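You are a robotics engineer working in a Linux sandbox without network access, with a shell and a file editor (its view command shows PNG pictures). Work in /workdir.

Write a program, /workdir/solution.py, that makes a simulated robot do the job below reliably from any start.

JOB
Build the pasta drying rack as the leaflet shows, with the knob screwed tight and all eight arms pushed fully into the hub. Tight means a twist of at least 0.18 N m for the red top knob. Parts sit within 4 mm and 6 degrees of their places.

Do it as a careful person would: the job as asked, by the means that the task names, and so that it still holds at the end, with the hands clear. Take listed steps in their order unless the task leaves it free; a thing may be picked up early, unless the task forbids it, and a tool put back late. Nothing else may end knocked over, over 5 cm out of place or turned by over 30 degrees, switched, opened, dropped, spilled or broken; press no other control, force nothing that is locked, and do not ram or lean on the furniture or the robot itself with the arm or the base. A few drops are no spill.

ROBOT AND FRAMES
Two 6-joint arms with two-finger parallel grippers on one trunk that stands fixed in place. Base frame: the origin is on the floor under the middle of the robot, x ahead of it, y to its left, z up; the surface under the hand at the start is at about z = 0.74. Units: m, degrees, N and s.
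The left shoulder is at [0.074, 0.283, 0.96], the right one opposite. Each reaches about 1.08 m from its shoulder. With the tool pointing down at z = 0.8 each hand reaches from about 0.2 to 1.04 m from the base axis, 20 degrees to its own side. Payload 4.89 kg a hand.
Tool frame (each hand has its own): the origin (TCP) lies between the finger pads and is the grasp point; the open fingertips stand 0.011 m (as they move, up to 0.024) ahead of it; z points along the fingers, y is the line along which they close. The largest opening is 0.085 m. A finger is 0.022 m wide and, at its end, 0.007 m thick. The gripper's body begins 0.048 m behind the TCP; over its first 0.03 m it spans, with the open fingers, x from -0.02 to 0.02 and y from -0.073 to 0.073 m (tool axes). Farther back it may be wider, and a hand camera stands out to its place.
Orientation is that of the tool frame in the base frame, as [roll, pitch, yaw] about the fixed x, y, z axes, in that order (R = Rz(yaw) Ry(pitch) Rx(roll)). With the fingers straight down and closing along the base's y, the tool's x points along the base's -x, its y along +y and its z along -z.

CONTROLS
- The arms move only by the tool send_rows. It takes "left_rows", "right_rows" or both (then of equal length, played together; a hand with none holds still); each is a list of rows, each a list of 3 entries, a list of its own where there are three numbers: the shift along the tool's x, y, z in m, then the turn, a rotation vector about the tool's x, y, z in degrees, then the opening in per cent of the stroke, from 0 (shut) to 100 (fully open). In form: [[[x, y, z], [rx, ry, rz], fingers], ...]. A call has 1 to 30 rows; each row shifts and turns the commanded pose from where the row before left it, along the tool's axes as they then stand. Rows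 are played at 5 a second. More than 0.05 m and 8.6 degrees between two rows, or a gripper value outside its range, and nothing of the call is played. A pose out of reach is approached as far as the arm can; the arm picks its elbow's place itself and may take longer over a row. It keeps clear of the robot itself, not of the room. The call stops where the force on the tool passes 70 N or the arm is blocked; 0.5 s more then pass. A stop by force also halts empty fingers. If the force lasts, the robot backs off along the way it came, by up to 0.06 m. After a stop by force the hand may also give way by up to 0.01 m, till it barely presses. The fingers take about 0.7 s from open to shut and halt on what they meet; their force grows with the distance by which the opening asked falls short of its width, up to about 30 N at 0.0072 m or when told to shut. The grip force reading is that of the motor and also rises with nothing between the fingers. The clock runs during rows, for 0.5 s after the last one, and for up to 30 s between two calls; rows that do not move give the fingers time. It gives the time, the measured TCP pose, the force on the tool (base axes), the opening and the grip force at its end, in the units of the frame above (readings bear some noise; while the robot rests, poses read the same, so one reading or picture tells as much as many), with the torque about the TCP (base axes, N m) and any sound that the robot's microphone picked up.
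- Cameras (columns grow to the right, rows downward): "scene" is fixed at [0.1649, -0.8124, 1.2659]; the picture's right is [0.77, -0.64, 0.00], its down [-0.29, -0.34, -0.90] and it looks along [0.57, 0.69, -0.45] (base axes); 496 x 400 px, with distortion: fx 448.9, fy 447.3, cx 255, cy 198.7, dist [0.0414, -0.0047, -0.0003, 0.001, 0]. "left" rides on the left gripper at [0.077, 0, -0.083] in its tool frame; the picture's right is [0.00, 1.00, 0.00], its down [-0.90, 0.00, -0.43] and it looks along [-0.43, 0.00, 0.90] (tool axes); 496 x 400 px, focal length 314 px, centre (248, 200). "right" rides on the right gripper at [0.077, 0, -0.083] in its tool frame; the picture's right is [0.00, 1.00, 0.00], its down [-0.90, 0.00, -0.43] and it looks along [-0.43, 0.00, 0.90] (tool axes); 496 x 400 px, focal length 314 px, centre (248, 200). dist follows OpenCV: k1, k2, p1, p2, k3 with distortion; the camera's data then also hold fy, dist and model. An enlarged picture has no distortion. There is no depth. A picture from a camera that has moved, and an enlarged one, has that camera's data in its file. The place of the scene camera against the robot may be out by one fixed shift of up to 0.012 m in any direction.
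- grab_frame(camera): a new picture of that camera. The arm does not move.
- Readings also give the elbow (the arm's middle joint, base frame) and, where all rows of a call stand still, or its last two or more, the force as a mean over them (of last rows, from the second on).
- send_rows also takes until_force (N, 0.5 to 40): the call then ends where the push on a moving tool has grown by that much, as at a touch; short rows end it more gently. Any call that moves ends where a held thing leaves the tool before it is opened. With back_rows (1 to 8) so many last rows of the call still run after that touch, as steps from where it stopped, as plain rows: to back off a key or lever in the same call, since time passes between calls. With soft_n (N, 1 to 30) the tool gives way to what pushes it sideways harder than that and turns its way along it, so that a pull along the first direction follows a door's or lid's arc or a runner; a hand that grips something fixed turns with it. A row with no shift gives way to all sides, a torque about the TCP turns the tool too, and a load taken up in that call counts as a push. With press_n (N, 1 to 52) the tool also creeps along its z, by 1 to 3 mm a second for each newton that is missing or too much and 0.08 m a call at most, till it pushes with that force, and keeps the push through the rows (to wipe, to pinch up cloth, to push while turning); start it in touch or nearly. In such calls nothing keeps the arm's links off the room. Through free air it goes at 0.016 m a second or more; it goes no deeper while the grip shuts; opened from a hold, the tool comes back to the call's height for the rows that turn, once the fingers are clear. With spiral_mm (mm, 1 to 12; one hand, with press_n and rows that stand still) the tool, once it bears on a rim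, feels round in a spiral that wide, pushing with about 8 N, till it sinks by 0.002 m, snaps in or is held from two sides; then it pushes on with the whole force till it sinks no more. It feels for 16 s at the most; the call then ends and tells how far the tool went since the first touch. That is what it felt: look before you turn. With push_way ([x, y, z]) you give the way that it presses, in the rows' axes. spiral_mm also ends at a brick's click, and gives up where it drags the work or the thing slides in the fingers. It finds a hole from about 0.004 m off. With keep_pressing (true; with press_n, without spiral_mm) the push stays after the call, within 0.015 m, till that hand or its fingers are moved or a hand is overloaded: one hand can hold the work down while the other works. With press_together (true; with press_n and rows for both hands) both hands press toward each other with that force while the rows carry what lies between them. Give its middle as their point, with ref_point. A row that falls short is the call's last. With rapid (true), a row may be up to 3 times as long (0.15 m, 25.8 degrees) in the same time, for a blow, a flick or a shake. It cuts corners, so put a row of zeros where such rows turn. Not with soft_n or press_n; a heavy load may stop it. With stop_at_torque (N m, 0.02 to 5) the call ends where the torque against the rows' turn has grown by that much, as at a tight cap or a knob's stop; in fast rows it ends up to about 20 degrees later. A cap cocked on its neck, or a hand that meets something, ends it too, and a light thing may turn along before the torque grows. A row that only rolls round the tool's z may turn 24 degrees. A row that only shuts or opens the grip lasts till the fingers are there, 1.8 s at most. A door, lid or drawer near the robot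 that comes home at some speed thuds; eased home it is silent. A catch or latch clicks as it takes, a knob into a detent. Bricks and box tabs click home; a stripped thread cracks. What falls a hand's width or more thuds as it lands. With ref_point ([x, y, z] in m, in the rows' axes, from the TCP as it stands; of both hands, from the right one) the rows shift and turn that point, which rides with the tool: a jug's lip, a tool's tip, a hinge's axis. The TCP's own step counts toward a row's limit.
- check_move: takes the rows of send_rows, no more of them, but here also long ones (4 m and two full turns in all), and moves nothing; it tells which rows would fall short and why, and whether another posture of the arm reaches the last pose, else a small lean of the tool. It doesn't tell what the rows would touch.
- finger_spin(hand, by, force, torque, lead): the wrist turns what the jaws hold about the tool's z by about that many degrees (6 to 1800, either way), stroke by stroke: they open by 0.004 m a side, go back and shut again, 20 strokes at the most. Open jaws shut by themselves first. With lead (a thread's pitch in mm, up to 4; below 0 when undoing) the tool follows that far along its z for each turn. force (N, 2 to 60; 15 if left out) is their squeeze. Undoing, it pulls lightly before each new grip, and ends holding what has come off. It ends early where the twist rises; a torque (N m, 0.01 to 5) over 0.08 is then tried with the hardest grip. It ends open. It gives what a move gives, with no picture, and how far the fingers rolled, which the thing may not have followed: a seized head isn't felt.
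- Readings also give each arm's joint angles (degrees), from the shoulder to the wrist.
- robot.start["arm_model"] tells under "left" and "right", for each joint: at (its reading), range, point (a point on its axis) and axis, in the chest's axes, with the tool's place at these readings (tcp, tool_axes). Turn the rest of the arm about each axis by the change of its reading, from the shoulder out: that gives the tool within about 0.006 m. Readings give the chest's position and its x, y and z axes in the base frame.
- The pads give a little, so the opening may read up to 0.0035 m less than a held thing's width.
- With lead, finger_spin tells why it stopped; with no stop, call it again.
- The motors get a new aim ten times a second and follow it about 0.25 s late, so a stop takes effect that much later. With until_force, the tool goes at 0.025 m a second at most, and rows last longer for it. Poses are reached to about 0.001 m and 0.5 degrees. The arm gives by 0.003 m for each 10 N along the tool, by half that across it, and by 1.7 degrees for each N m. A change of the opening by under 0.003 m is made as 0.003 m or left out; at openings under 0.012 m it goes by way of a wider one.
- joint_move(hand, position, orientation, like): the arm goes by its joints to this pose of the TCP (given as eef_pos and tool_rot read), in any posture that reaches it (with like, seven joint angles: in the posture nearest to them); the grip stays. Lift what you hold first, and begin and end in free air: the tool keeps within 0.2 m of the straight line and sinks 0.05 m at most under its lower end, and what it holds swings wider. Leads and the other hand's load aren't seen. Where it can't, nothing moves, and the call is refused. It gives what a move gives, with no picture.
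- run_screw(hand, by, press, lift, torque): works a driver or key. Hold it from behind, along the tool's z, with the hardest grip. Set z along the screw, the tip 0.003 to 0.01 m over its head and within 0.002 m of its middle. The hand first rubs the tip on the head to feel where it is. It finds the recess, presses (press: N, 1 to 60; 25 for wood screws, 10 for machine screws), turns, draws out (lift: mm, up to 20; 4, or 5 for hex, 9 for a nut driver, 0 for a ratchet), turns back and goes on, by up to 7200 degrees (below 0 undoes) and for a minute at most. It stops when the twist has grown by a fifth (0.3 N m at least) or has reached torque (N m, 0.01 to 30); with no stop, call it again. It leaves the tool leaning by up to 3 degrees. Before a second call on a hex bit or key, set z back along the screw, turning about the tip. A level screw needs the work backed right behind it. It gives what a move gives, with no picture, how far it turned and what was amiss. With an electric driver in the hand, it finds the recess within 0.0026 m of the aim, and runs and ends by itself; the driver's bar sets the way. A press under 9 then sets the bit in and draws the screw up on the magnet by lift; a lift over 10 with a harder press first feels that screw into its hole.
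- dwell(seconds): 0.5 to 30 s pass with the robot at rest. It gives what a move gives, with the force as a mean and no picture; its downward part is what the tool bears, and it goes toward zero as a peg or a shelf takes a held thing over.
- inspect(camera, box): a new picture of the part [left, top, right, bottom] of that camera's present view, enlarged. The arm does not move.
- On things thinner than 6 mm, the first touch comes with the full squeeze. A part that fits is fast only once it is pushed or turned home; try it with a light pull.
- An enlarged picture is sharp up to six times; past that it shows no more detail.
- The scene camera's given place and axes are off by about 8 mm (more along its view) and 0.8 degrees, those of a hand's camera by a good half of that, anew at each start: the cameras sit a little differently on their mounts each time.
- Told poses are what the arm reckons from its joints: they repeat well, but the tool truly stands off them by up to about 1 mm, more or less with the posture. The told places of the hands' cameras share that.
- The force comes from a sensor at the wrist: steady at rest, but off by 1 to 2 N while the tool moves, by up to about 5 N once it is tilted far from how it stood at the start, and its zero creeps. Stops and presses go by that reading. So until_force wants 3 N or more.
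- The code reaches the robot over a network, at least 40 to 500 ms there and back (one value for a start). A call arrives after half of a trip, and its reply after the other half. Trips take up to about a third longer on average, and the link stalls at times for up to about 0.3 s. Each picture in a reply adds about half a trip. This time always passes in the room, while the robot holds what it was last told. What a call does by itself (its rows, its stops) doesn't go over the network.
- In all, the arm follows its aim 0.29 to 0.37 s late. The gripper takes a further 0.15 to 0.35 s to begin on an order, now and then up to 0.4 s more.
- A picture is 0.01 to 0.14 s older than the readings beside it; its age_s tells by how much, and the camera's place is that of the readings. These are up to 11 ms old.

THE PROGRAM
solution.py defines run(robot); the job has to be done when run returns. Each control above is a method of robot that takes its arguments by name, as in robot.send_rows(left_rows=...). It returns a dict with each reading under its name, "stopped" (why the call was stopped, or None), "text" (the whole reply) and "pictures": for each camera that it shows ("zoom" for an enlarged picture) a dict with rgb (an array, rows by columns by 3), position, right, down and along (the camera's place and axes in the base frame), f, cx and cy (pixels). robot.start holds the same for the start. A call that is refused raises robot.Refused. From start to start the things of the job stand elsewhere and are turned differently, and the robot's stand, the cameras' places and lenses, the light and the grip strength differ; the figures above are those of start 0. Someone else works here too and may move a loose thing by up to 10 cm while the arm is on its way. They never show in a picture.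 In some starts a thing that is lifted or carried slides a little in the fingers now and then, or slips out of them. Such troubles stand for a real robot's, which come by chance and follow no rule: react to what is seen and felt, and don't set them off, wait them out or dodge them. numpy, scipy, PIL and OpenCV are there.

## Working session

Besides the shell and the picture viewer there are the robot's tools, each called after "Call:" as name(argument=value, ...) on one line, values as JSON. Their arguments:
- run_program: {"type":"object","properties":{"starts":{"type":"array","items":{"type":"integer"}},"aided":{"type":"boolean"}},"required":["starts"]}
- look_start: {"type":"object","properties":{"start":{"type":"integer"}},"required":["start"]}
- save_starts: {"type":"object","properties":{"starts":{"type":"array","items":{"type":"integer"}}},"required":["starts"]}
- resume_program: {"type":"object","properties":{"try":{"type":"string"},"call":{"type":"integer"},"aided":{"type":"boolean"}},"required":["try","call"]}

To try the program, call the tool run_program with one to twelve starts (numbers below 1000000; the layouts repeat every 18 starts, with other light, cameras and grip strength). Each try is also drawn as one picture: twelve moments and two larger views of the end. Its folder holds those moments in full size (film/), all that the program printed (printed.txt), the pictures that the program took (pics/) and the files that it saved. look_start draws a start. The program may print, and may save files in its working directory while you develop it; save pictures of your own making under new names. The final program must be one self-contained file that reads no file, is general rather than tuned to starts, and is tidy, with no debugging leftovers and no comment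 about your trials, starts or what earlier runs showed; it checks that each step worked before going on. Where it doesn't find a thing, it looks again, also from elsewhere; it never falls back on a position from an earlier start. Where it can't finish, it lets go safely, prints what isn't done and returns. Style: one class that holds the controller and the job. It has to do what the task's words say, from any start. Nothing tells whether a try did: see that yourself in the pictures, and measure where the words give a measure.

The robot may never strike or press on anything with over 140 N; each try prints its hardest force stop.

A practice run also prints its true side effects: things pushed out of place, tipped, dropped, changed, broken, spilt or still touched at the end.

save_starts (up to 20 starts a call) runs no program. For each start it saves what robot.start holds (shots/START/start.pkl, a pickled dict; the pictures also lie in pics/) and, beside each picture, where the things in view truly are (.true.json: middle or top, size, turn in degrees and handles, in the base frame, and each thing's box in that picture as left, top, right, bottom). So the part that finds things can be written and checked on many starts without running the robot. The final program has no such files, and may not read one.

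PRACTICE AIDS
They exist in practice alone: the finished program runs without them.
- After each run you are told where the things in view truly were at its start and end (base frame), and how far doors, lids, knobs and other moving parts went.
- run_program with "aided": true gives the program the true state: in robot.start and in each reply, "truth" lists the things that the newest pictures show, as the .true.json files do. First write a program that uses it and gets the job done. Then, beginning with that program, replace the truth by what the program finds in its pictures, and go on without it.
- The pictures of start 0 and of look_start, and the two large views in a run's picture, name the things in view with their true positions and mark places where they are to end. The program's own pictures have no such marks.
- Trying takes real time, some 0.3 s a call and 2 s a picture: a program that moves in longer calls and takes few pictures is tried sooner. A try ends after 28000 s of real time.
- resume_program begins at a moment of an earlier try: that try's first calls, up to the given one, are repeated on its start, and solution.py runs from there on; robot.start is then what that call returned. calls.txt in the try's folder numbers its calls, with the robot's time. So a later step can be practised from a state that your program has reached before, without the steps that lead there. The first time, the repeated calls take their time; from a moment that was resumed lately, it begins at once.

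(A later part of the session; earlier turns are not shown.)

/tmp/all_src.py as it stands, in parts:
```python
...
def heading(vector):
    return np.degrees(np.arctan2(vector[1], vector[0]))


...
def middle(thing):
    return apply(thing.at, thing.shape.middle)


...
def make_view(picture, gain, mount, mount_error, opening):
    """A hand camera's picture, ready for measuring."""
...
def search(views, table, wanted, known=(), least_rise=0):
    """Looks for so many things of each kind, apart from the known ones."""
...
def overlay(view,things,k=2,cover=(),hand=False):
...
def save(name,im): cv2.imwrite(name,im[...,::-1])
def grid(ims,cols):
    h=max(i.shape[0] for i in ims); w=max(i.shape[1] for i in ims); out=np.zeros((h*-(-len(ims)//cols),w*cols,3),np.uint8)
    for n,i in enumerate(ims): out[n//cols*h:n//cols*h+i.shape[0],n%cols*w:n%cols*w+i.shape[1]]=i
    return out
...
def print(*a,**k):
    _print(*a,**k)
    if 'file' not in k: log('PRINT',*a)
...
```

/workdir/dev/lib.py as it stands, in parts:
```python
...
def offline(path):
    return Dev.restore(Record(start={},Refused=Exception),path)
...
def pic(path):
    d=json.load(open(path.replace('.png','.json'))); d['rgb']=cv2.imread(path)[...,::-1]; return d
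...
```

```bash
cd /workdir && sed -n 261,530p src/g_job.py; cat dev/harness.py dev/lib.py dev/full.py dev/sum.py dev/tools.py
```

```text
        return (heading((self.rack @ arm_seat(hole))[:3, 2]) - FACING + 10) % 360 - 10

    def hub_grip(self, rack, turned, tilt=HOLD_TILT):
        """The right hand's pose on the top of two flats of the hub, so far short of the end of a turn."""
        top = apply(rack @ SEATS["hub"], (HUB_HEIGHT - 0.0065) * Z)
        return tool_down(top, FACING + turned, tilt) @ shift(-fingertip(2 * HUB_RADIUS) * Z)

    def take_hub(self, tool):
        self.bracing["right"] = True
        if self.move("right", tool, until_force=6):
            raise Setback("the fingers do not go over the hub")
        self.grip("right", 0)
        if abs(self.opening("right") - 2 * HUB_RADIUS) > 0.004:
            raise Setback("the hub is not between the fingers")

    def turn_rack(self, degrees):
        """Takes the hub afresh, turns the rack clockwise, which can't undo the knob, and keeps hold."""
        hand = "right"
        if self.opening(hand) < 2 * HUB_RADIUS + 0.008:
            self.grip(hand, 0.08)
            self.send(hand, [shift(0.008 * Z) @ self.hub_grip(self.pivot, back) for back in np.linspace(0, degrees, 7)])
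        self.take_hub(self.hub_grip(self.pivot, degrees))
        self.send(hand, [self.hub_grip(self.pivot, back) for back in np.linspace(degrees, 0, 9)[1:]])
        self.place_rack(self.rack @ turn(Z, -degrees))

    def present(self, hole):
        """Turns the rack until a hole faces the left hand; the right hand then holds the hub."""
        if not self.bracing["right"]:
            self.park("left")
            hub = self.fitted("hub")[0]
            self.asked["right"] = 0.08
            self.travel("right", [shift(0.07 * Z) @ self.hub_grip(self.rack, (self.turn_to_go(hole) + 10) % 45 - 10)])
            if not self.measure(hub, [self.look("right", skin(hub))]):
                raise Setback("the hub is not where it should be")
            self.pivot, first = self.rack, (self.turn_to_go(hole) + 10) % 45 - 10
            self.move("right", shift(0.025 * Z) @ self.hub_grip(self.pivot, first))
            self.turn_rack(first)
        for _ in range(round(self.turn_to_go(hole) / 45)):
            self.turn_rack(45)

    def view_hub(self, hole, arm=None):
        """Measures the held hub with the left camera, and judges an arm that is in it."""
        hub, seat = self.fitted("hub")[0], self.rack @ arm_seat(hole)
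        self.asked["left"] = STROKE
        self.travel("left", [tool_down(apply(seat, out * Z) + 0.095 * Z, FACING - 180, ARM_TILT)
                             for out in (0.09, 0.11)])
        view = self.look("left", np.vstack([skin(hub), apply(seat, (ARM_LENGTH + HOLE_DEPTH if arm else 0) * Z)]))
        if not self.measure(hub, [view], hand="left"):
            raise Setback("the hub is not where it should be")
        self.holding = self.tool("right")
        if arm and not self.see_seated(arm, [view]):
            raise Setback("the arm is not to be seen in the hub")

    def arm_pose(self, hole, out):
        """The left hand's pose for the held arm to be so far out of its seat."""
        axis = self.held["left"].at[:3, 2]
        down = unit(Z - axis[2] * axis)
        held = pose(self.held["left"].at[:3, 3], np.c_[down, np.cross(axis, down), axis])
        return self.rack @ arm_seat(hole) @ shift(out * Z) @ inverse(held)

    def seat_now(self, hole):
        """Where an arm's seat is, now that the hand on the hub has given way."""
        return shift((self.tool("right") - self.holding)[:3, 3]) @ self.rack @ arm_seat(hole)

    def tip_out(self, hole):
        """How far the held arm is out of its seat."""
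        return (inverse(self.seat_now(hole)) @ self.tool("left") @ self.held["left"].at)[2, 3]

    def pushing(self, hole):
        """The force with which the left hand pushes toward a hole."""
        return self.reply["left_wrist_force"] @ self.seat_now(hole)[:3, 2]

    def see_held_arm(self):
        """Measures how the arm lies in the left hand's fingers."""
        view = self.look("left")
        self.check_hold("left")
        thing, slack = self.in_hand("left", view.tool, sinking=0.15)
        locate_along(thing, slack, [view], self.things(), 0.025)
        self.note("held", view, thing)
        if thing.match < 0.55:
            raise Setback("the arm does not lie well in the fingers")
        self.held["left"].at = inverse(view.tool) @ thing.at

    def feel_tip(self, hole):
        """Rests the held arm's tip on the hub just under a hole, where one picture tells how far apart they are."""
        hand, held, under = "left", self.held["left"], shift(-0.005 * Z)
        self.move(hand, under @ self.arm_pose(hole, HOLE_DEPTH + 0.008), step=0.012)
        idle = self.pushing(hole)
        for gap in np.arange(-0.003, -0.014, -0.002):
            self.move(hand, under @ self.arm_pose(hole, HOLE_DEPTH + gap), step=0.003)
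            if self.pushing(hole) > idle + 3:
                break
        else:
            raise Setback("the arm does not meet the hub")
        slid, seat = HOLE_DEPTH - self.tip_out(hole), self.seat_now(hole)
        view = self.look(hand, apply(seat, cuboid((-12, -12, 4), (16, 12, 28))))
        arm, mouth = view.tool @ held.at @ shift(slid * Z), Record(kind="hole", shape=MOUTH, at=seat)
        tips = [part("tip", shift(higher * Z) @ arm) for higher in (0, -0.003, 0.003, -0.006, 0.006)]
        for tip in tips:
            fit([(tip, freedom(tip.at, (3, 3, 0.01), 0.01))], [view], (0.0025, 0.0015, 0.0008, 0.0004))
        tip = max(tips, key=lambda each: each.match)
        locate([(mouth, freedom(seat, (1.5, 1.5, 0.01), 0.01))], [view], [tip])
        self.note("tip", view, tip, mouth, slid, (tip.at - arm)[:3, 3], (mouth.at - seat)[:3, 3])
        self.move(hand, under @ self.arm_pose(hole, HOLE_DEPTH + 0.008), step=0.006)
        if tip.match > 0.4:
            ball = apply(arm, SHAPES["ball"].middle)
            found = tip.at[:3, 3] + (seat - mouth.at)[:3, 3] * (mouth.match > 0.35)
            held.at = inverse(view.tool) @ about(ball, swing(arm[:3, 3] - ball, found - ball)) @ arm

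    def push_arm(self, hole):
        """Pushes the held arm into a hole, against the give of both hands; says whether it went in."""
        hand = "left"
        self.see_held_arm()
        around = self.obstacles(self.built, self.arm_and_load("right", self.aim["right"]))
        if self.clearance(hand, self.arm_pose(hole, 0), self.opening(hand), around) < 0.005:
            raise Setback("the arm has slid too far in the fingers")
        self.feel_tip(hole)
        trim = self.approach(hand, [self.arm_pose(hole, HOLE_DEPTH + gap) for gap in (0.006, 0.003)])
        self.move(hand, self.arm_pose(hole, HOLE_DEPTH - 10 * GIVE) @ trim, step=0.002)
        self.note("entered", None, self.tip_out(hole), self.reply["left_wrist_force"])
        if self.tip_out(hole) > HOLE_DEPTH - 0.0013:
            return False
        self.move(hand, self.arm_pose(hole, -20 * GIVE) @ trim, step=0.002)
        self.note("pushed", None, self.tip_out(hole), self.reply["left_wrist_force"])
        self.move(hand, self.arm_pose(hole, (self.pushing(hole) - 22) * GIVE) @ trim, step=0.004)
        self.see_held_arm()
        self.note("out", None, self.tip_out(hole), self.reply["left_wrist_force"])
        return self.tip_out(hole) < HOLE_DEPTH - 0.002

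    def insert_arm(self, hole):
        """Brings the held arm to a hole and leaves it there; after a miss it is drawn straight back."""
        hand = "left"
        self.travel(hand, [self.arm_pose(hole, HOLE_DEPTH + 0.035)])
        for _ in range(3):
            clear = self.aim[hand]
            try:
                if self.push_arm(hole):
                    self.let_go(hand, back=0.04)
                    return self.add("arm", arm_seat(hole), hole)
            finally:
                if self.held[hand]:
                    self.move(hand, clear, step=0.006)
        raise Setback("the arm does not go into the hub")

    def press_home(self, arm, force):
        """Presses on the ball of a tight arm with the sides of the fingers, while a finger backs the hub."""
        hand, outward = "left", (self.rack @ arm.seat)[:3, 2]
        tool = tool_down(apply(arm.at, ARM_LENGTH * Z) + 0.011 * outward + 0.014 * Z, FACING - 180)
        self.asked[hand] = 0.004
        self.travel(hand, [shift(0.03 * outward) @ tool])
        self.release("right")
        backings = [self.hub_grip(self.rack, side, tilt=0) for side in (-90, 90)]
        self.take_hub(backings[self.travel("right", [shift(0.05 * Z) @ each for each in backings])])
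        idle, depth = self.pushing(arm.hole), 0
        for _ in range(4):
            depth = min(depth + (force + idle - self.pushing(arm.hole)) * GIVE, arm.out + 1.4 * force * GIVE)
            self.move(hand, shift(-depth * outward) @ tool, step=0.003)
            self.note("pressed", None, arm.out, depth, self.reply["left_wrist_force"], self.tool("right")[:3, 3] / 5)
            if self.pushing(arm.hole) > idle + force - 3:
                break
        with suppress(Setback):  # the robot takes the end of this touch for a dropped part
            self.move(hand, tool, step=0.006)
        self.move(hand, shift(0.03 * outward) @ tool)
        self.release("right")

    def fit_arm(self):
        """Pushes the next arm into the hub, or one again that is not home."""
        arm = next((arm for arm in self.fitted("arm") if not arm.home), None)
        hole = arm.hole if arm else min(self.free_holes(), key=self.turn_to_go)
        if not arm:
            thing, options = self.choose("arm")
            self.present(hole)
            self.view_hub(hole)
            self.pick(thing, options)
            arm = self.insert_arm(hole)
        for force in (32, 50, None):
            arm.offset = pose()
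            self.present(hole)
            self.view_hub(hole, arm)
            if arm.home and (arm.out < 0.0013 or not force):
                return
            if force:
                self.press_home(arm, force)
        raise Setback("the arm is not fully in the hub")

    def look_over(self):
        """Looks at the finished rack from above, with both hands off it."""
        self.release("right")
        self.park("left")
        views = self.view_rack()
        if not views:
            raise Setback("there is no free view of the rack")
        self.find_rack(views)
        for arm in self.fitted("arm"):
            arm.home = False
        self.find_on_rack(views)
        self.checked = sum(arm.home for arm in self.fitted("arm")) == KIT["arm"]
        if not self.checked:
            raise Setback("not all the arms are home")

    # ------------------------------------------------------------ the whole job

    def to_do(self):
        """The steps that are left, in the order of the leaflet, as (words, method, arguments)."""
        home = [thing.kind for thing in self.built if thing.home]
        steps = [] if "lower foot" in home else [("lay down the lower foot", self.lay_foot, ())]
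        steps += [(f"fit the {kind}", self.stack, (kind,)) for kind in STACK if kind not in home]
        steps += [] if self.tight else [("tighten the knob", self.tighten, ())]
        steps += [(f"push in arm {number + 1}", self.fit_arm, ()) for number in range(home.count("arm"), KIT["arm"])]
        return steps + ([] if self.checked else [("look the rack over", self.look_over, ())])

    def free_hands(self):
        """Puts back what the hands hold and lets go of the rack."""
        for hand in SIDE:
            if self.held[hand]:
                self.grip(hand, 0)
                if self.opening(hand) > 0.004:
                    self.put_down(hand, [self.held[hand].origin])
                else:
                    self.held[hand] = None
                    self.move(hand, self.aim[hand] @ shift(-0.03 * Z))
        for hand in SIDE:
            self.release(hand)

    def build(self):
        troubled, fewest = False, len(self.to_do())
        while self.to_do() and self.setbacks < PATIENCE:
            try:
                if troubled:
                    self.free_hands()
                if self.rack is None:
                    self.take_stock()
                elif troubled and not self.informed:
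                    self.look_again()
                troubled = self.informed = False
                for _, step, arguments in self.to_do()[:1]:
                    self.clear_site()
                    step(*arguments)
                    if len(self.to_do()) < fewest:
                        fewest, self.setbacks = len(self.to_do()), 0
                    self.note("done", None, _)
            except (Setback, ValueError, self.robot.Refused) as trouble:
                print(f"Setback: {trouble}.")
                troubled, self.setbacks = True, self.setbacks + 1

    def finish(self):
        """Takes the hands clear and says what is not done."""
        for action in (self.free_hands, lambda: self.park("left"), lambda: self.park("right")):
            try:
                action()
            except (Setback, self.robot.Refused) as trouble:
                print(f"Setback: {trouble}.")
        undone = [words for words, _, _ in self.to_do()]
        print("Not done: " + ", ".join(undone) + "." if undone else "The rack is built.")


def run(robot):
    builder = RackBuilder(robot)
    try:
        builder.build()
    finally:
        builder.finish()
import time, traceback
LOG=[None]
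def log(*a):
    if LOG[0] is None: LOG[0]=open('log.txt','a')
    print(*a,file=LOG[0],flush=True)
class Tap:
    """Counts and logs calls (development only)."""
    def __init__(s,robot,n=0): s._r=robot; s.start=robot.start; s.Refused=robot.Refused; s.n=n; s.truth=robot.start.get('truth'); s.t=robot.start.get('time_s',0)
    def __getattr__(s,name):
        f=getattr(s._r,name)
        def call(**k):
            r=f(**k); s.n+=1; s.t=r.get('time_s',s.t)
            if r.get('truth'): s.truth=r['truth']
            if name not in('grab_frame','inspect'):
                h='left' if 'left_rows' in k or k.get('hand')=='left' else 'right'
                extra={a:b for a,b in k.items() if not a.endswith('_rows') and a!='push_way'}
                log(f"    [{s.n}] t={s.t} {h[0].upper()}{len(k.get(h+'_rows',[]))}",(np.array(r[h+'_eef_pos'])*1000).round().astype(int),'F',np.round(r[h+'_wrist_force']).astype(int),f"o={r[h+'_opening']*1000:.1f}",extra or '',brief(r))
            return r
        return call
def brief(r):
    t=[l for l in r['text'].split('\n') if l.strip() and not l.startswith(('left_','right_','chest','time_s','left joints','right joints'))]
    return ' | '.join(t)[:300]
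def off_truth(thing,truth):
    c=[(length(middle(thing)-q['centre']),q) for q in truth or [] if NAMES.get(q['name'],'').split()[-1:]==thing.kind.split()[-1:]]
    if not c: return ''
    q=min(c,key=lambda a:a[0])[1]; m=apply(thing.at,0.1126*Z) if thing.kind=='post' else middle(thing)
    return ' err'+str(((m-q['centre'])*1000).round(1))
class Dev(RackBuilder):
    shots=0; saving=True; stop_after=None; steps_done=0
    def note(s,name,view,*things):
        s.shots+=1
        parts=[t for t in things if hasattr(t,'kind')]
        log(f'  [{s.robot.n}] {name}',getattr(view,'hand',''),' '.join((f"{t.kind}:{getattr(t,'match',0):.2f}/{getattr(t,'seen',0)}"+(off_truth(t,s.robot.truth) if name!='stock' else '')) if hasattr(t,'kind') else str(np.round(np.array(t)*(1000 if np.abs(t).max()<0.2 else 1),1)) if isinstance(t,(float,np.ndarray,list)) else str(t) for t in things))
        if view is not None and s.saving:
            save(f'v{s.robot.n:03d}_{s.shots%10}{name}.jpg',overlay(view,parts,2,cover=[t for t in s.things() if not any(length(middle(t)-middle(u))<0.01 for u in parts)]))
        if name=='done':
            s.steps_done+=1; s.checkpoint(str(s.robot.n))
            if s.stop_after and s.stop_after in things[0]: raise KeyboardInterrupt
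    def take_stock(s):
        super().take_stock(); s.checkpoint('stock'); log('  site',s.rack[:3,3].round(3),'table',s.table.height,s.missing())
        if s.stop_after=='stock': raise KeyboardInterrupt
    def put_aside(s,thing,tried=()):
        log('  aside',thing.kind,middle(thing).round(3)); return super().put_aside(thing,tried)
    cap=10**9
    def free_hands(s):
        log('  FREE HANDS')
        if s.robot.n>s.cap: raise KeyboardInterrupt
        super().free_hands()
    def checkpoint(s,name):
        d={k:v for k,v in s.__dict__.items() if k not in('robot',)}
        pickle.dump((s.robot.n,d),open(f'ck_{name}.pkl','wb')); log('CHECKPOINT',name,'call',s.robot.n,'t',s.reply['time_s'])
    @classmethod
    def restore(cls,robot,path):
        n,d=pickle.load(open(path,'rb')); s=cls.__new__(cls); s.holding=None; s.checked=False; s.informed=False; s.__dict__.update(d); s.robot=Tap(robot,n); s.stop_after=None
        if 'mount' not in d: s.mount={h:inverse(s.tool(h))@told_pose(s.robot.grab_frame(camera=h)['pictures'][h]) if robot.start else MOUNT for h in SIDE}
        return s
    def look(s,h,points=None):
        v=super().look(h,points); d=inverse(s.tool(h))@v.tool
        log('    look',h,fmt(d)); return v
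    def go(s,stop_after=None):
        s.stop_after=stop_after
        try: s.build()
        except KeyboardInterrupt: print('stopped after',stop_after,'t',s.robot.t); return
        except Exception: print('\n'.join(l[:150] for l in traceback.format_exc().split('\n') if '^^' not in l)[-700:]); log(traceback.format_exc()); return
        s.finish(); print('t',s.robot.t,'calls',s.robot.n)
_print=print
def print(*a,**k):
    _print(*a,**k)
    if 'file' not in k: log('PRINT',*a)
def dv(t): return (np.sqrt(np.diag(t.doubt))*[1e3,1e3,1e3,57,57,57]).round(2)
import glob
open('/tmp/all_src.py','w').write(''.join(open(f).read() for f in sorted(glob.glob('/workdir/src/*.py'))+['/workdir/dev/tools.py','/workdir/dev/harness.py']))
exec(compile(open('/tmp/all_src.py').read(),'/tmp/all_src.py','exec'),globals())
def offline(path):
    return Dev.restore(Record(start={},Refused=Exception),path)
import json
def pic(path):
    d=json.load(open(path.replace('.png','.json'))); d['rgb']=cv2.imread(path)[...,::-1]; return d
def view_of(b,path,hand,opening=0.085):
    v=old_view(pic(path),b.gain[hand],b.mount_error[hand],opening); v.hand=hand; return v
def old_view(p,gain,me,opening): return make_view(p,gain,MOUNT,me,opening)
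def run(robot):
    Dev(Tap(robot)).go()
import sys,glob,re,numpy as np
for d in sorted(glob.glob(f'/workdir/runs/{sys.argv[1]}_*'),key=lambda d:int(d.split('start')[1])):
    L=open(d+'/log.txt').read().split('\n')
    f=lambda key:[l for l in L if re.match(r'  \[\d+\] '+key+' ',l)]
    F=lambda l:float(l.split('[')[-1].strip('] ').split()[1])
    print(d.split('_')[1],'entered',[round(float(l.split()[2]),1) for l in f('entered')],'end',[round(F(l)) for l in f('pushed')],'out',[round(float(l.split()[2])) for l in f('out')])
    print('    judge',' '.join(l.split()[-1] for l in f('judge')),'| lowered',' '.join(l.split()[-1] for l in f('lowered')),'| pressed',len(f('pressed')),'| aside',len([l for l in L if l.startswith('  aside')]))
# ---- development helpers (never part of the final program)
import pickle
NAMES={'lower rack foot':'lower foot','upper rack foot':'upper foot','turned rack post':'post','red rack hub':'hub','wooden collar':'collar','drying arm':'arm','red top knob':'knob'}
def from_truth(truth):
    out=[]
    for t in truth:
        k=NAMES.get(t['name'])
        if not k: continue
        c=np.array(t['centre'],float); y=t['yaw']
        if k=='upper foot': R=turn(Z,y+90); m=0.014
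        elif k=='post': R=turn(Z,y)@turn(Y,90); m=0.1126
        elif k=='arm': R=turn(Z,y)@turn(Y,90); m=0.07
        else: R=turn(Z,y); m=SHAPES[k].middle[2]
        out.append(part(k,shift(c)@R@shift(0,0,-m)))
    return out
def overlay(view,things,k=2,cover=(),hand=False):
    im=cv2.resize(view.rgb.clip(0,255).astype(np.uint8),None,fx=k,fy=k,interpolation=cv2.INTER_CUBIC)
    for t in things:
        P,N,red=outline(t,view,[o for o in list(things)+list(cover) if o is not t])
        for u in project(view,apply(t.at,P))*k-.5: cv2.circle(im,(int(round(u[0])),int(round(u[1]))),1,(0,255,255),-1)
    if hand:
        for c in view.cover:
            for s in c.shape.solids[:6]:
                h=cv2.convexHull((project(view,apply(c.at,s.corners))*k).astype(np.int32)); cv2.polylines(im,[h],True,(255,255,0),1)
    return im
def save(name,im): cv2.imwrite(name,im[...,::-1])
def grid(ims,cols):
    h=max(i.shape[0] for i in ims); w=max(i.shape[1] for i in ims); out=np.zeros((h*-(-len(ims)//cols),w*cols,3),np.uint8)
    for n,i in enumerate(ims): out[n//cols*h:n//cols*h+i.shape[0],n%cols*w:n%cols*w+i.shape[1]]=i
    return out
def fmt(T): return f"{(T[:3,3]*1000).round(1)} {Rotation.from_matrix(T[:3,:3]).as_rotvec(degrees=True).round(2)}"
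np.set_printoptions(suppress=True,linewidth=200)
```

```bash
cd /workdir && ls runs | tail -20; ls runs/036_start52 | head -80; grep -n "PRINT\|CHECKPOINT" runs/036_start52/log.txt | tail -30; cat dev/t_search.py
```

```text
029_start40
030_start40
031_start46
031_start47
031_start48
031_start49
031_start50
031_start51
032_start48
033_start48
034_start48
035_start48
036_start47
036_start52
036_start53
036_start55
036_start56
036_start57
036_start59
036_start61
calls.txt
ck_133.pkl
ck_155.pkl
ck_193.pkl
ck_215.pkl
ck_238.pkl
ck_273.pkl
ck_292.pkl
ck_324.pkl
ck_354.pkl
ck_384.pkl
ck_414.pkl
ck_444.pkl
ck_474.pkl
ck_504.pkl
ck_stock.pkl
film
film.png
log.txt
pics
printed.txt
solution.py
v026_1stock.jpg
v028_2confirm.jpg
v031_3confirm.jpg
v041_4confirm.jpg
v044_5confirm.jpg
v053_6confirm.jpg
v056_7confirm.jpg
v065_8confirm.jpg
v068_9confirm.jpg
v079_0confirm.jpg
v082_1confirm.jpg
v091_2confirm.jpg
v094_3confirm.jpg
v105_4stock.jpg
v108_5confirm.jpg
v111_6confirm.jpg
v121_7confirm.jpg
v124_8confirm.jpg
v133_9confirm.jpg
v135_1confirm.jpg
v138_2confirm.jpg
v146_3measure.jpg
v146_4measure.jpg
v146_5measure.jpg
v155_1measure.jpg
v155_2measure.jpg
v158_5confirm.jpg
v161_6confirm.jpg
v169_7measure.jpg
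v169_8measure.jpg
v169_9measure.jpg
v183_0measure.jpg
v183_8measure.jpg
v183_9measure.jpg
v193_7measure.jpg
v193_8measure.jpg
v196_1confirm.jpg
v199_2confirm.jpg
v207_3measure.jpg
v207_4measure.jpg
v207_5measure.jpg
v215_0measure.jpg
v215_1measure.jpg
v218_4confirm.jpg
v221_5confirm.jpg
v230_6measure.jpg
v230_7measure.jpg
v230_8measure.jpg
v238_3measure.jpg
v238_4measure.jpg
v241_7confirm.jpg
v244_8confirm.jpg
v252_0measure.jpg
v252_1measure.jpg
v252_9measure.jpg
v265_0measure.jpg
v265_8measure.jpg
v265_9measure.jpg
28:CHECKPOINT stock call 26 t 59.3
116:PRINT Setback: the lower foot is not between the fingers.
165:CHECKPOINT 133 call 133 t 252.1
203:CHECKPOINT 155 call 155 t 285.4
269:CHECKPOINT 193 call 193 t 360.0
306:CHECKPOINT 215 call 215 t 403.2
344:CHECKPOINT 238 call 238 t 445.8
403:CHECKPOINT 273 call 273 t 511.8
428:CHECKPOINT 292 call 292 t 700.2
478:CHECKPOINT 324 call 324 t 748.5
525:CHECKPOINT 354 call 354 t 792.2
572:CHECKPOINT 384 call 384 t 830.3
619:CHECKPOINT 414 call 414 t 868.3
666:CHECKPOINT 444 call 444 t 912.2
713:CHECKPOINT 474 call 474 t 949.7
760:CHECKPOINT 504 call 504 t 994.4
763:PRINT Setback: no arm can be taken.
787:PRINT Setback: no arm can be taken.
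809:PRINT Setback: no arm can be taken.
831:PRINT Setback: no arm can be taken.
853:PRINT Setback: no arm can be taken.
875:PRINT Setback: no arm can be taken.
878:PRINT Not done: push in arm 8, look the rack over.
879:PRINT t 1173.1 calls 577
import sys,time,glob; sys.path.insert(0,'/workdir/dev')
from lib import *
def truths(s):
    d=sorted(glob.glob(f'/workdir/runs/00[67]_start{s%18}'))[0]; T={}
    for l in pickle.load(open(d+'/log.pkl','rb')):
        for q in l[4]:
            if not any(k[0]==q['name'] and length(np.subtract(k[1],q['centre']))<0.004 for k in T): T[q['name'],tuple(q['centre'])]=q
    return list(T.values())
def load(s):
    pics,gain,me=pickle.load(open(f'/workdir/runs/009_start{s}/log.pkl','rb'))
    A={h:[old_view(p,gain[h],me[h],0.085) for n,hh,p in pics if hh==h] for h in gain}
    return A
if __name__=='__main__':
  ims=[]
  for s in map(int,sys.argv[1:]):
    A=load(s); V=A['left'][:2]+A['right'][:2]; t=time.time()
    table=find_table(V,0.74); leaf=find_leaflet(V,table)
    F=search(V,table,dict.fromkeys(RESTS,1)|{'arm':8},[leaf])
    out=[]; E=[]
    for q in truths(s):
        k=NAMES.get(q['name'])
        if not k:
            c=apply(leaf.at,[0.0965,0,0]); out.append(f"leaf {((c-q['centre'])[:2]*1000).round()} {heading(leaf.at[:3,0]):.0f}/{q['yaw']}"); continue
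        c=[(length(middle(f)[:2]-q['centre'][:2]),f) for f in F if f.kind.split()[-1]==k.split()[-1]]
        e,f=min(c,key=lambda a:a[0]) if c else (9,None)
        if e>0.010: out.append(f'MISS {k} {q["centre"]}')
        elif f.kind!=k: out.append('swap')
        elif k!='post': E.append(middle(f)-q['centre'])
    print(s,f'{time.time()-t:.1f}s',len(F),(abs(np.array(E)).max(0)*1000).round(1),out,' '.join(f'{f.kind[0]}{f.match:.2f}/{f.score:.1f}' for f in F if (f.match<0.8 or f.score<0.3) and f.kind in KIT),[round(float(f.notch_up),2) for f in F if f.kind in FEET],[(f.rivals[0],max(f.rivals[1:-1]),f.rivals[-1]) for f in F if f.kind=='knob'],[f.kind for f in F if f.kind in SEATS and f.kind!='post' and f.at[2,2]<0.7])
    im=np.zeros(GRID.shape[:2]+(3,),np.float32); best=np.full(GRID.shape[:2],9.)
    for v in V:
        o=from_above(v,0.75); c=abs(GRID[...,1]-v.at[1,3])+9*(~o.any(2)); m=c<best; im[m]=o[m]; best[m]=c[m]
    im=im.clip(0,255).astype(np.uint8); im[abs(table.inside)<0.004]=(255,0,255)
    for f in F+[leaf]:
        for so in f.shape.solids:
            h=cv2.convexHull(np.array(cells(apply(f.at,so.corners)))[::-1].T.astype(np.int32).copy()); cv2.polylines(im,[h],True,(0,255,255) if f.kind!='upper foot' else (0,0,255),1)
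    im=im[::-1,::-1][50:310,30:-20].copy(); cv2.putText(im,str(s),(5,25),0,0.9,(255,255,0),2); ims.append(im)
  save('m.png',grid(ims,3))
```

```bash
cd /workdir && sed -n 758,800p runs/036_start52/log.txt | cut -c1-220; ls runs/036_start52/pics | tail -30; echo; grep -n "PRINT\|CHECKPOINT" runs/036_start59/log.txt | tail -12; ls runs/036_start59/pics | tail -30;  grep -n "PRINT\|CHECKPOINT" runs/036_start61/log.txt | tail -12
```

```text
  [504] judge  arm:0.00/0 err[1.1 0.6 0.2] 0.4
  [504] done  push in arm 7
CHECKPOINT 504 call 504 t 994.4
  aside arm [0.867 0.133 0.738]
  aside arm [0.867 0.133 0.738]
PRINT Setback: no arm can be taken.
  FREE HANDS
    [505] t=996.8 R1 [ 720 -162 1007] F [2 0 0] o=78.4  
    [506] t=997.8 R2 [ 719 -188 1072] F [1 0 0] o=78.4  
    [507] t=1001.1 R13 [ 421 -458 1101] F [1 0 0] o=78.4  
    [508] t=1004.3 L13 [ 651  377 1139] F [1 0 0] o=85.1  
    look left [ 0.2 -0.2 -0.1] [ 0.01  0.04 -0.01]
    [510] t=1006.7 L8 [ 651   87 1139] F [1 0 0] o=85.1  
    look left [-0.   0.1 -0.3] [-0.05 -0.02  0.02]
    [512] t=1009.4 L10 [ 422  358 1100] F [1 0 1] o=85.1  
    [513] t=1011.7 R8 [ 651 -479 1140] F [ 1 -1  1] o=85.1  
    look right [-0.2  0.1 -0.5] [ 0.01 -0.09 -0.09]
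    [515] t=1014.0 R8 [ 653 -190 1140] F [1 0 1] o=85.1  
    look right [-0.1 -0.2 -0.2] [-0.08 -0.04 -0.09]
  [516] rack right rack:0.60/1192
    [517] t=1037.1 R5 [ 662 -147 1203] F [1 0 1] o=85.1  
    look right [ 0.5 -0.2  0.6] [-0.01  0.   -0.03]
    [519] t=1040.7 R14 [ 713 -220 1203] F [1 0 0] o=85.1  
    look right [ 1.4 -0.  -0.1] [ 0.01 -0.11 -0.07]
  [520] rack right rack:0.68/2619
  [520] seated right ball:0.00/69
  [520] stock left tray:0.63/630 block:1.00/111 arm:0.87/198
  aside arm [0.867 0.135 0.735]
  aside arm [0.867 0.135 0.735]
PRINT Setback: no arm can be taken.
  FREE HANDS
    [521] t=1052.7 R11 [ 421 -458 1101] F [1 0 1] o=85.1  
    [522] t=1054.7 L7 [ 632  378 1138] F [0 0 0] o=85.1  
    look left [ 0.4 -0.5 -0.7] [ 0.01 -0.04 -0.06]
    [524] t=1057.0 L8 [ 631   87 1138] F [0 0 0] o=85.1  
    look left [-0.  -0.  -0.3] [ 0.04  0.06 -0.05]
    [526] t=1059.9 L10 [ 422  358 1101] F [1 0 0] o=85.1  
    [527] t=1062.0 R7 [ 631 -480 1140] F [1 0 0] o=85.1  
    look right [ 0.   0.5 -0.3] [-0.05 -0.07 -0.06]
    [529] t=1064.3 R8 [ 633 -189 1140] F [1 0 1] o=85.1  
    look right [-0.4 -0.4 -0.1] [-0.01 -0.05 -0.04]
  [530] rack right rack:0.64/1050
    [531] t=1066.8 R5 [ 662 -147 1202] F [1 0 0] o=85.1  
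594_right.json
594_right.png
596_right.json
596_right.png
598_right.json
598_right.png
601_left.json
601_left.png
603_left.json
603_left.png
607_right.json
607_right.png
609_right.json
609_right.png
611_right.json
611_right.png
613_right.json
613_right.png
616_left.json
616_left.png
618_left.json
618_left.png
621_right.json
621_right.png
623_right.json
623_right.png
625_right.json
625_right.png
627_right.json
627_right.png

596:CHECKPOINT 396 call 396 t 1132.1
643:CHECKPOINT 426 call 426 t 1196.2
690:CHECKPOINT 456 call 456 t 1258.3
737:CHECKPOINT 486 call 486 t 1318.5
740:PRINT Setback: no arm can be taken.
783:PRINT Setback: no arm can be taken.
805:PRINT Setback: no arm can be taken.
844:PRINT Setback: no arm is to be seen.
885:PRINT Setback: no arm can be taken.
926:PRINT Setback: no arm can be taken.
929:PRINT Not done: push in arm 8, look the rack over.
930:PRINT t 1790.7 calls 631
650_right.json
650_right.png
654_left.json
654_left.png
656_left.json
656_left.png
659_right.json
659_right.png
661_right.json
661_right.png
663_right.json
663_right.png
665_right.json
665_right.png
668_left.json
668_left.png
670_left.json
670_left.png
672_left.json
672_left.png
674_left.json
674_left.png
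677_right.json
677_right.png
679_right.json
679_right.png
681_right.json
681_right.png
683_right.json
683_right.png
607:PRINT Setback: stopped in row 7 (left hand): the held thing left the tool; the commanded pose is now the measured one.
681:CHECKPOINT 459 call 459 t 1037.3
727:CHECKPOINT 489 call 489 t 1081.6
773:CHECKPOINT 519 call 519 t 1126.1
793:PRINT Setback: stopped in row 15 (left hand): the held thing left the tool; the commanded pose is now the measured one.
836:PRINT Setback: no arm is to be seen.
875:PRINT Setback: no arm is to be seen.
914:PRINT Setback: no arm is to be seen.
953:PRINT Setback: no arm is to be seen.
992:PRINT Setback: no arm is to be seen.
995:PRINT Not done: push in arm 8, look the rack over.
996:PRINT t 1540.1 calls 700
```

```bash
cd /workdir && cat > dev/t_fail.py <<'EOF'
import sys,time,glob,re; sys.path.insert(0,'/workdir/dev')
from lib import *
def rounds(run):
    """pictures (non-zoom) of the run, in order"""
    return sorted(glob.glob(f'/workdir/runs/{run}/pics/*.png'),key=lambda p:int(re.search(r'/(\d+)_[a-z]+\.png',p).group(1)))
if __name__=='__main__':
    for run in ('036_start52','036_start59','036_start61'):
        print(run,[p.split('/')[-1][:-4] for p in rounds(run)[-60:]])
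EOF
python3 dev/t_fail.py; sed -n 737,785p runs/036_start59/log.txt | cut -c1-160 | grep -v "look \|\] t="
```

```text
036_start52 ['425_left', '429_zoom', '436_zoom', '438_zoom', '441_zoom', '445_left', '448_zoom', '456_left', '460_zoom', '467_zoom', '469_zoom', '472_zoom', '476_left', '479_zoom', '486_left', '491_zoom', '498_zoom', '500_zoom', '503_zoom', '507_left', '510_zoom', '517_left', '521_zoom', '529_zoom', '531_zoom', '534_zoom', '538_left', '541_zoom', '548_left', '552_zoom', '557_left', '559_left', '563_right', '565_right', '567_right', '569_right', '572_left', '574_left', '577_right', '580_right', '582_right', '584_right', '587_left', '589_left', '592_right', '594_right', '596_right', '598_right', '601_left', '603_left', '607_right', '609_right', '611_right', '613_right', '616_left', '618_left', '621_right', '623_right', '625_right', '627_right']
036_start59 ['545_right', '547_right', '549_right', '551_right', '554_left', '556_left', '558_left', '560_left', '563_right', '565_right', '567_right', '570_right', '573_left', '575_left', '578_right', '580_right', '582_right', '584_right', '588_left', '590_left', '593_right', '595_right', '597_right', '599_right', '602_left', '604_left', '606_left', '608_left', '611_right', '613_right', '615_right', '617_right', '621_left', '623_left', '626_right', '628_right', '630_right', '632_right', '635_left', '637_left', '639_left', '641_left', '644_right', '646_right', '648_right', '650_right', '654_left', '656_left', '659_right', '661_right', '663_right', '665_right', '668_left', '670_left', '672_left', '674_left', '677_right', '679_right', '681_right', '683_right']
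036_start61 ['617_right', '619_right', '621_right', '624_right', '627_left', '629_left', '632_right', '634_right', '636_right', '638_right', '641_left', '643_left', '645_left', '647_left', '650_right', '653_right', '655_right', '657_right', '660_left', '662_left', '665_right', '667_right', '669_right', '671_right', '674_left', '676_left', '678_left', '681_left', '684_right', '686_right', '688_right', '690_right', '693_left', '695_left', '698_right', '700_right', '702_right', '704_right', '707_left', '709_left', '712_left', '714_left', '717_right', '719_right', '721_right', '723_right', '726_left', '728_left', '731_right', '733_right', '735_right', '737_right', '740_left', '742_left', '744_left', '747_left', '750_right', '752_right', '754_right', '756_right']
CHECKPOINT 486 call 486 t 1318.5
  aside arm [0.715 0.397 0.748]
  aside arm [0.715 0.397 0.748]
PRINT Setback: no arm can be taken.
  FREE HANDS
  [498] rack right rack:0.68/1427
  [502] rack right rack:0.65/2847
  [502] seated right ball:0.08/39
  [502] stock left tray:0.64/664 block:0.93/129
  [520] stock left tray:0.58/1197 block:0.87/324 arm:0.98/346
  aside arm [0.716 0.396 0.748]
  aside arm [0.716 0.396 0.748]
PRINT Setback: no arm can be taken.
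  FREE HANDS
```

```bash
cd /workdir && cat > dev/t_f2.py <<'EOF'
import sys,time,glob,re; sys.path.insert(0,'/workdir/dev')
from lib import *
def views(b,run,names):
    out=[]
    for n in names:
        h=n.split('_')[1]
        v=make_view(pic(f'/workdir/runs/{run}/pics/{n}.png'),b.gain[h],b.mount[h],b.mount_error[h],0.085); v.hand=h; out.append(v)
    return out
CASES={52:('036_start52',504,['557_left','559_left','563_right','565_right','567_right','569_right'],[]),
 59:('036_start59',486,['654_left','656_left','659_right','661_right','663_right','665_right'],['668_left','670_left','672_left','674_left','677_right','679_right','681_right','683_right']),
 61:('036_start61',519,['726_left','728_left','731_right','733_right','735_right','737_right'],['740_left','742_left','744_left','747_left','750_right','752_right','754_right','756_right'])}
if __name__=='__main__':
  ims=[]
  for s,(run,ck,a,more) in CASES.items():
    b=offline(f'/workdir/runs/{run}/ck_{ck}.pkl')
    V=views(b,run,a+more)
    print(s,'table',b.table.height,[(t.kind,middle(t).round(3),round(heading(t.at[:3,0]),1),round(getattr(t,'match',0),2)) for t in b.fixtures if t.kind!='leaflet'],[(t.kind,middle(t).round(3),t.at[:3,2].round(2)) for t in b.loose])
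    for v in [x for x in V if x.hand=='left'][:6]:
        ims.append(overlay(v,[t for t in b.fixtures if t.kind!='leaflet']+b.loose,1))
  save('m.png',grid(ims,4))
EOF
python3 dev/t_f2.py
```

```text
52 table 0.73884735351135 [('tray', array([0.729, 0.25 , 0.749]), np.float64(88.7), np.float64(0.47)), ('block', array([ 0.839, -0.391,  0.754]), np.float64(0.1), np.float64(1.0))] [('arm', array([0.867, 0.133, 0.738]), array([-0.48,  0.87, -0.09]))]
59 table 0.7393757568654278 [('tray', array([0.725, 0.251, 0.751]), np.float64(90.0), np.float64(0.66)), ('block', array([ 0.84 , -0.388,  0.755]), np.float64(0.5), np.float64(0.93))] [('arm', array([0.715, 0.397, 0.748]), array([-1.  ,  0.04,  0.02]))]
61 table 0.739275437332837 [('tray', array([0.731, 0.251, 0.749]), np.float64(90.1), np.float64(0.52)), ('block', array([ 0.786, -0.244,  0.752]), np.float64(3.7), np.float64(0.47))] [('arm', array([0.6  , 0.344, 0.746]), array([ 0.82, -0.57,  0.02]))]
```

View /workdir/m.png

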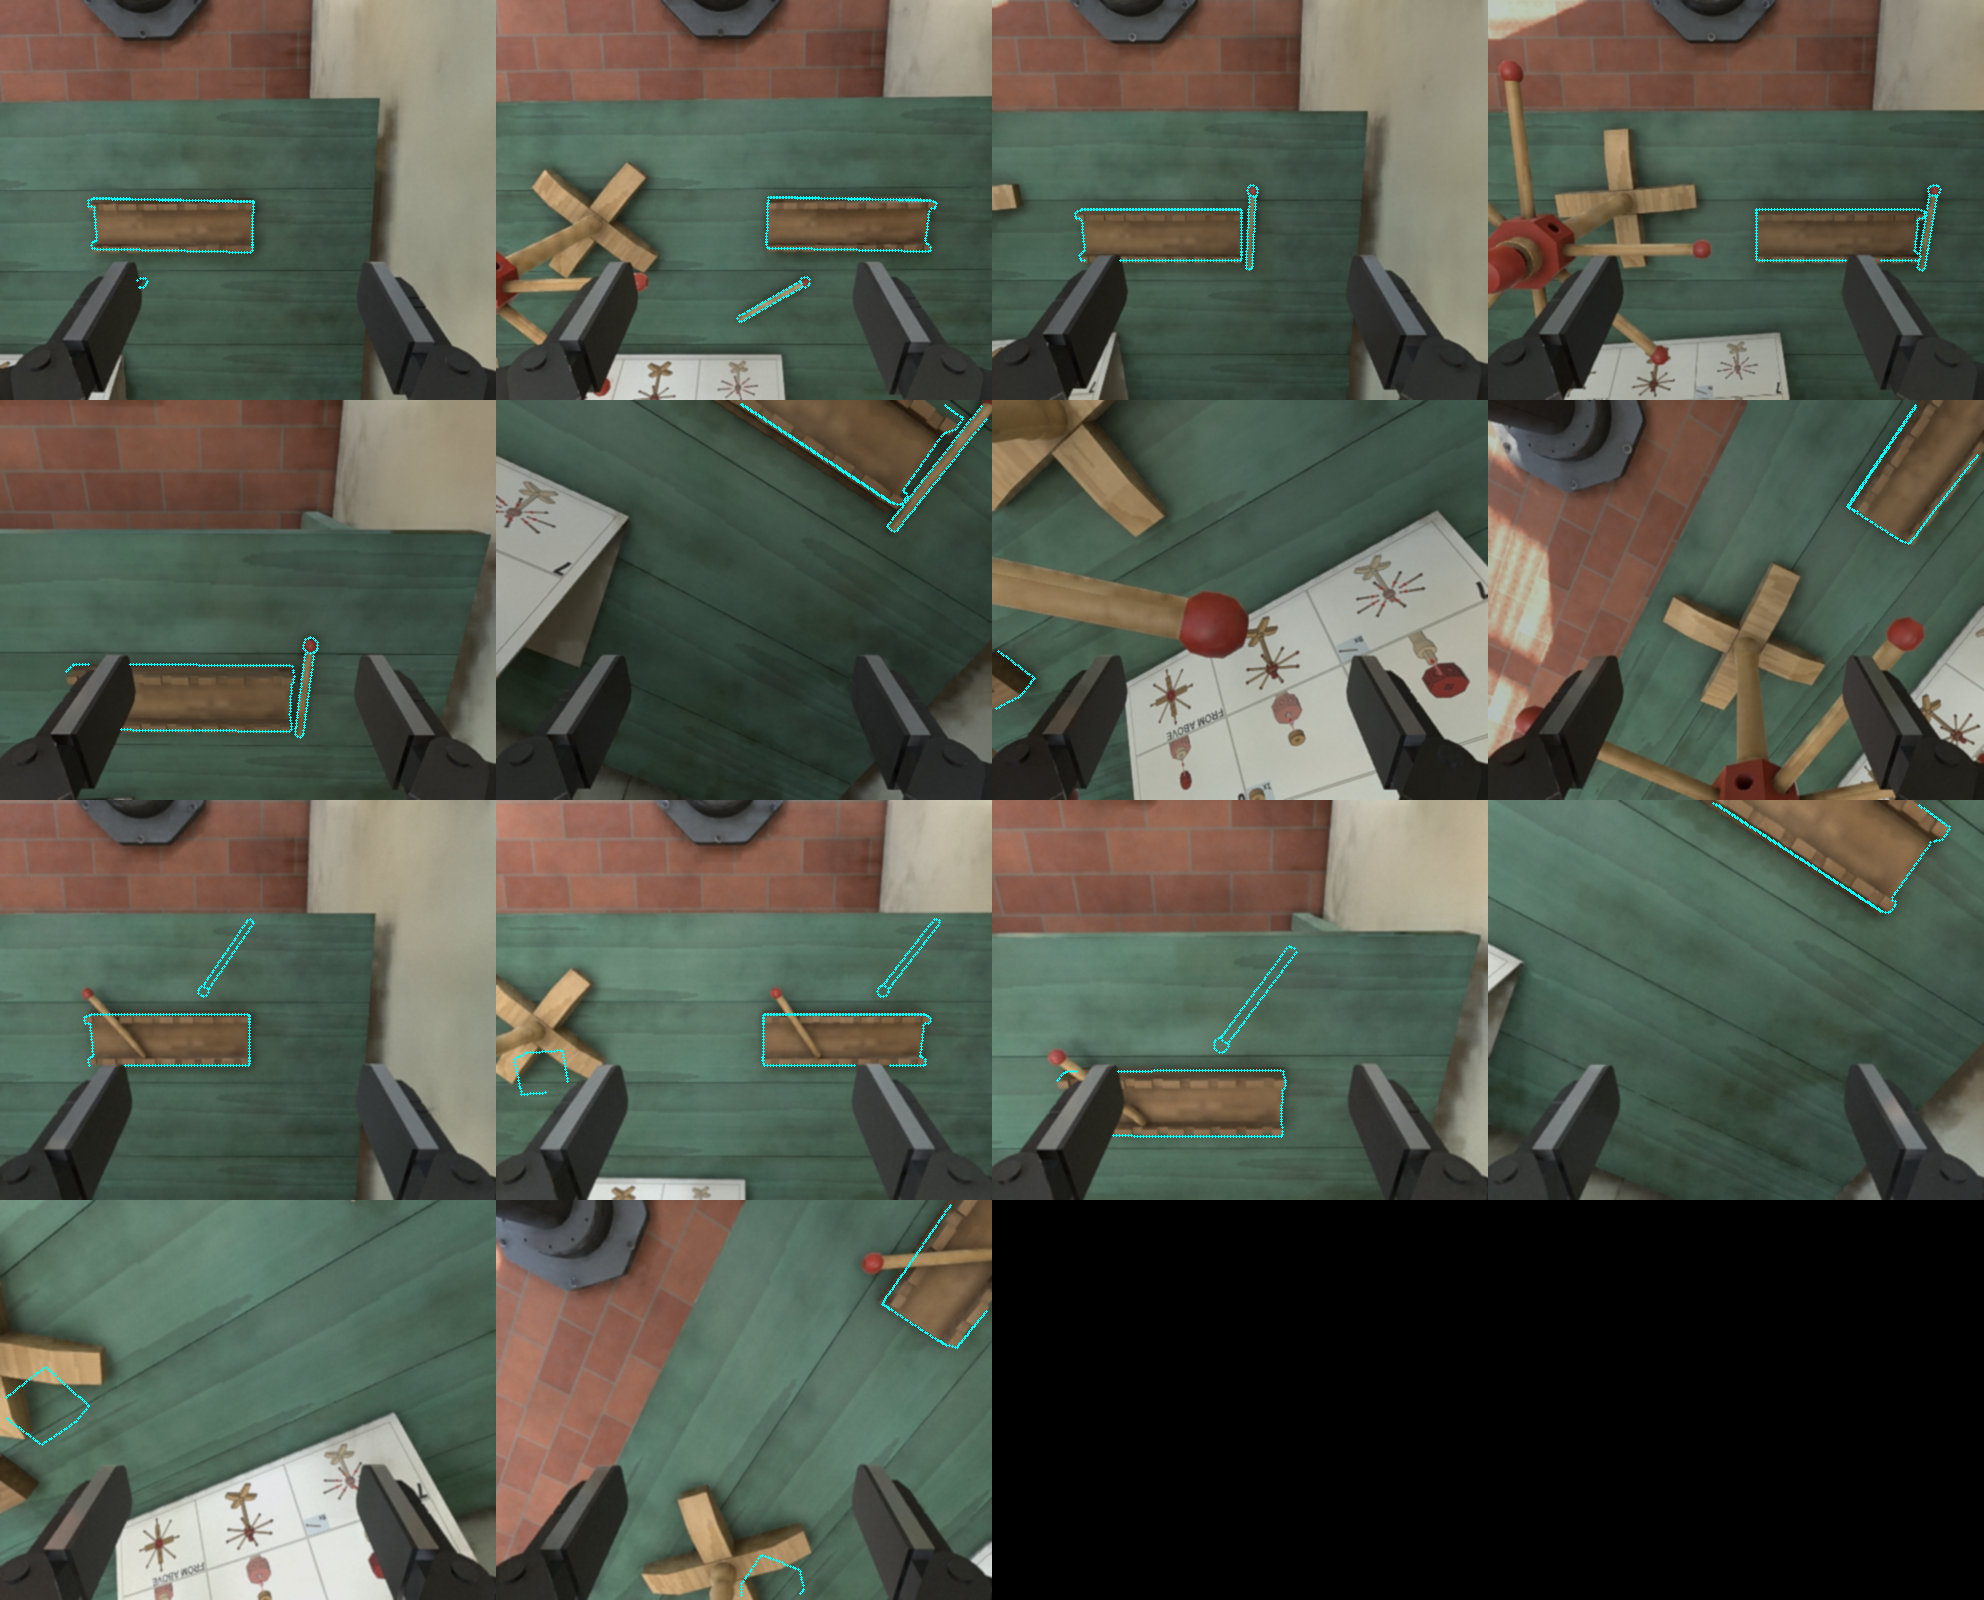

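```bash
cd /workdir && grep -n "stock" runs/036_start61/log.txt | cut -c1-330; grep -n "stock" runs/036_start59/log.txt | cut -c1-330 | head -4; python3 - <<'EOF'
import cv2,numpy as np
a=cv2.imread('/workdir/runs/036_start61/pics/742_left.png')[0:160,220:496]
b=cv2.imread('/workdir/runs/036_start61/pics/747_left.png')[0:160,220:496]
c=cv2.imread('/workdir/runs/036_start59/pics/670_left.png')[0:160,220:496]
d=cv2.imread('/workdir/runs/036_start61/pics/726_left.png')[160:320,40:316]
im=np.vstack([np.hstack([a,b]),np.hstack([c,d])])
cv2.imwrite('m.png',cv2.resize(np.clip(im*1.4,0,255).astype(np.uint8),None,fx=2.6,fy=2.6,interpolation=cv2.INTER_CUBIC))
EOF
```

```text
27:  [26] stock left tray:0.61/488 post:0.90/259 upper foot:0.91/320 lower foot:0.88/231 hub:0.96/112 block:1.00/86 knob:1.00/47 arm:1.00/204 arm:1.00/132 arm:0.98/146 arm:0.99/191 arm:1.00/132 arm:0.96/148 arm:0.88/140 arm:0.92/130 collar:0.93/60
28:CHECKPOINT stock call 26 t 63.6
633:  [428] stock left tray:0.52/620 block:0.47/149 arm:0.96/246 arm:0.95/165 arm:0.93/159 arm:0.83/175
816:  [553] stock left tray:0.51/617 block:0.43/112
835:  [571] stock left tray:0.61/1188 block:0.93/298
855:  [585] stock left tray:0.66/593 block:0.90/118
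874:  [603] stock left tray:0.58/1167 block:0.93/304
894:  [617] stock left tray:0.50/621 block:0.91/110
913:  [635] stock left tray:0.59/1186 block:0.97/296
933:  [649] stock left tray:0.51/617 block:0.41/117
952:  [667] stock left tray:0.58/1194 block:0.96/307
972:  [681] stock left tray:0.66/590 block:0.91/117
991:  [699] stock left tray:0.58/1158 block:0.95/302
27:  [26] stock left tray:0.60/478 post:0.99/289 lower foot:0.86/347 hub:0.95/98 block:0.95/93 knob:0.93/74 arm:1.00/174 arm:0.98/144 arm:1.00/138 arm:0.98/146 arm:0.99/128 arm:1.00/129 arm:0.99/126 arm:0.90/129 collar:0.83/42
46:  [44] stock left tray:0.56/1008 post:0.97/617 upper foot:0.98/348 lower foot:0.91/1056 hub:0.94/264 block:0.87/278 knob:0.71/184 arm:1.00/234 arm:1.00/376 arm:0.94/383 arm:0.96/535 arm:0.96/306 arm:0.97/259 arm:0.97/271 arm:0.86/426 collar:0.82/126
47:CHECKPOINT stock call 44 t 111.1
86:  [72] stock left tray:0.66/478 post:0.97/286 lower foot:0.93/341 upper foot:0.95/152 hub:0.94/87 block:0.93/92 knob:0.97/61 arm:0.97/171 arm:1.00/139 arm:0.97/137 arm:0.98/126 arm:0.98/123 arm:0.98/117 arm:0.90/122 arm:0.82/169 collar:0.86/44
```

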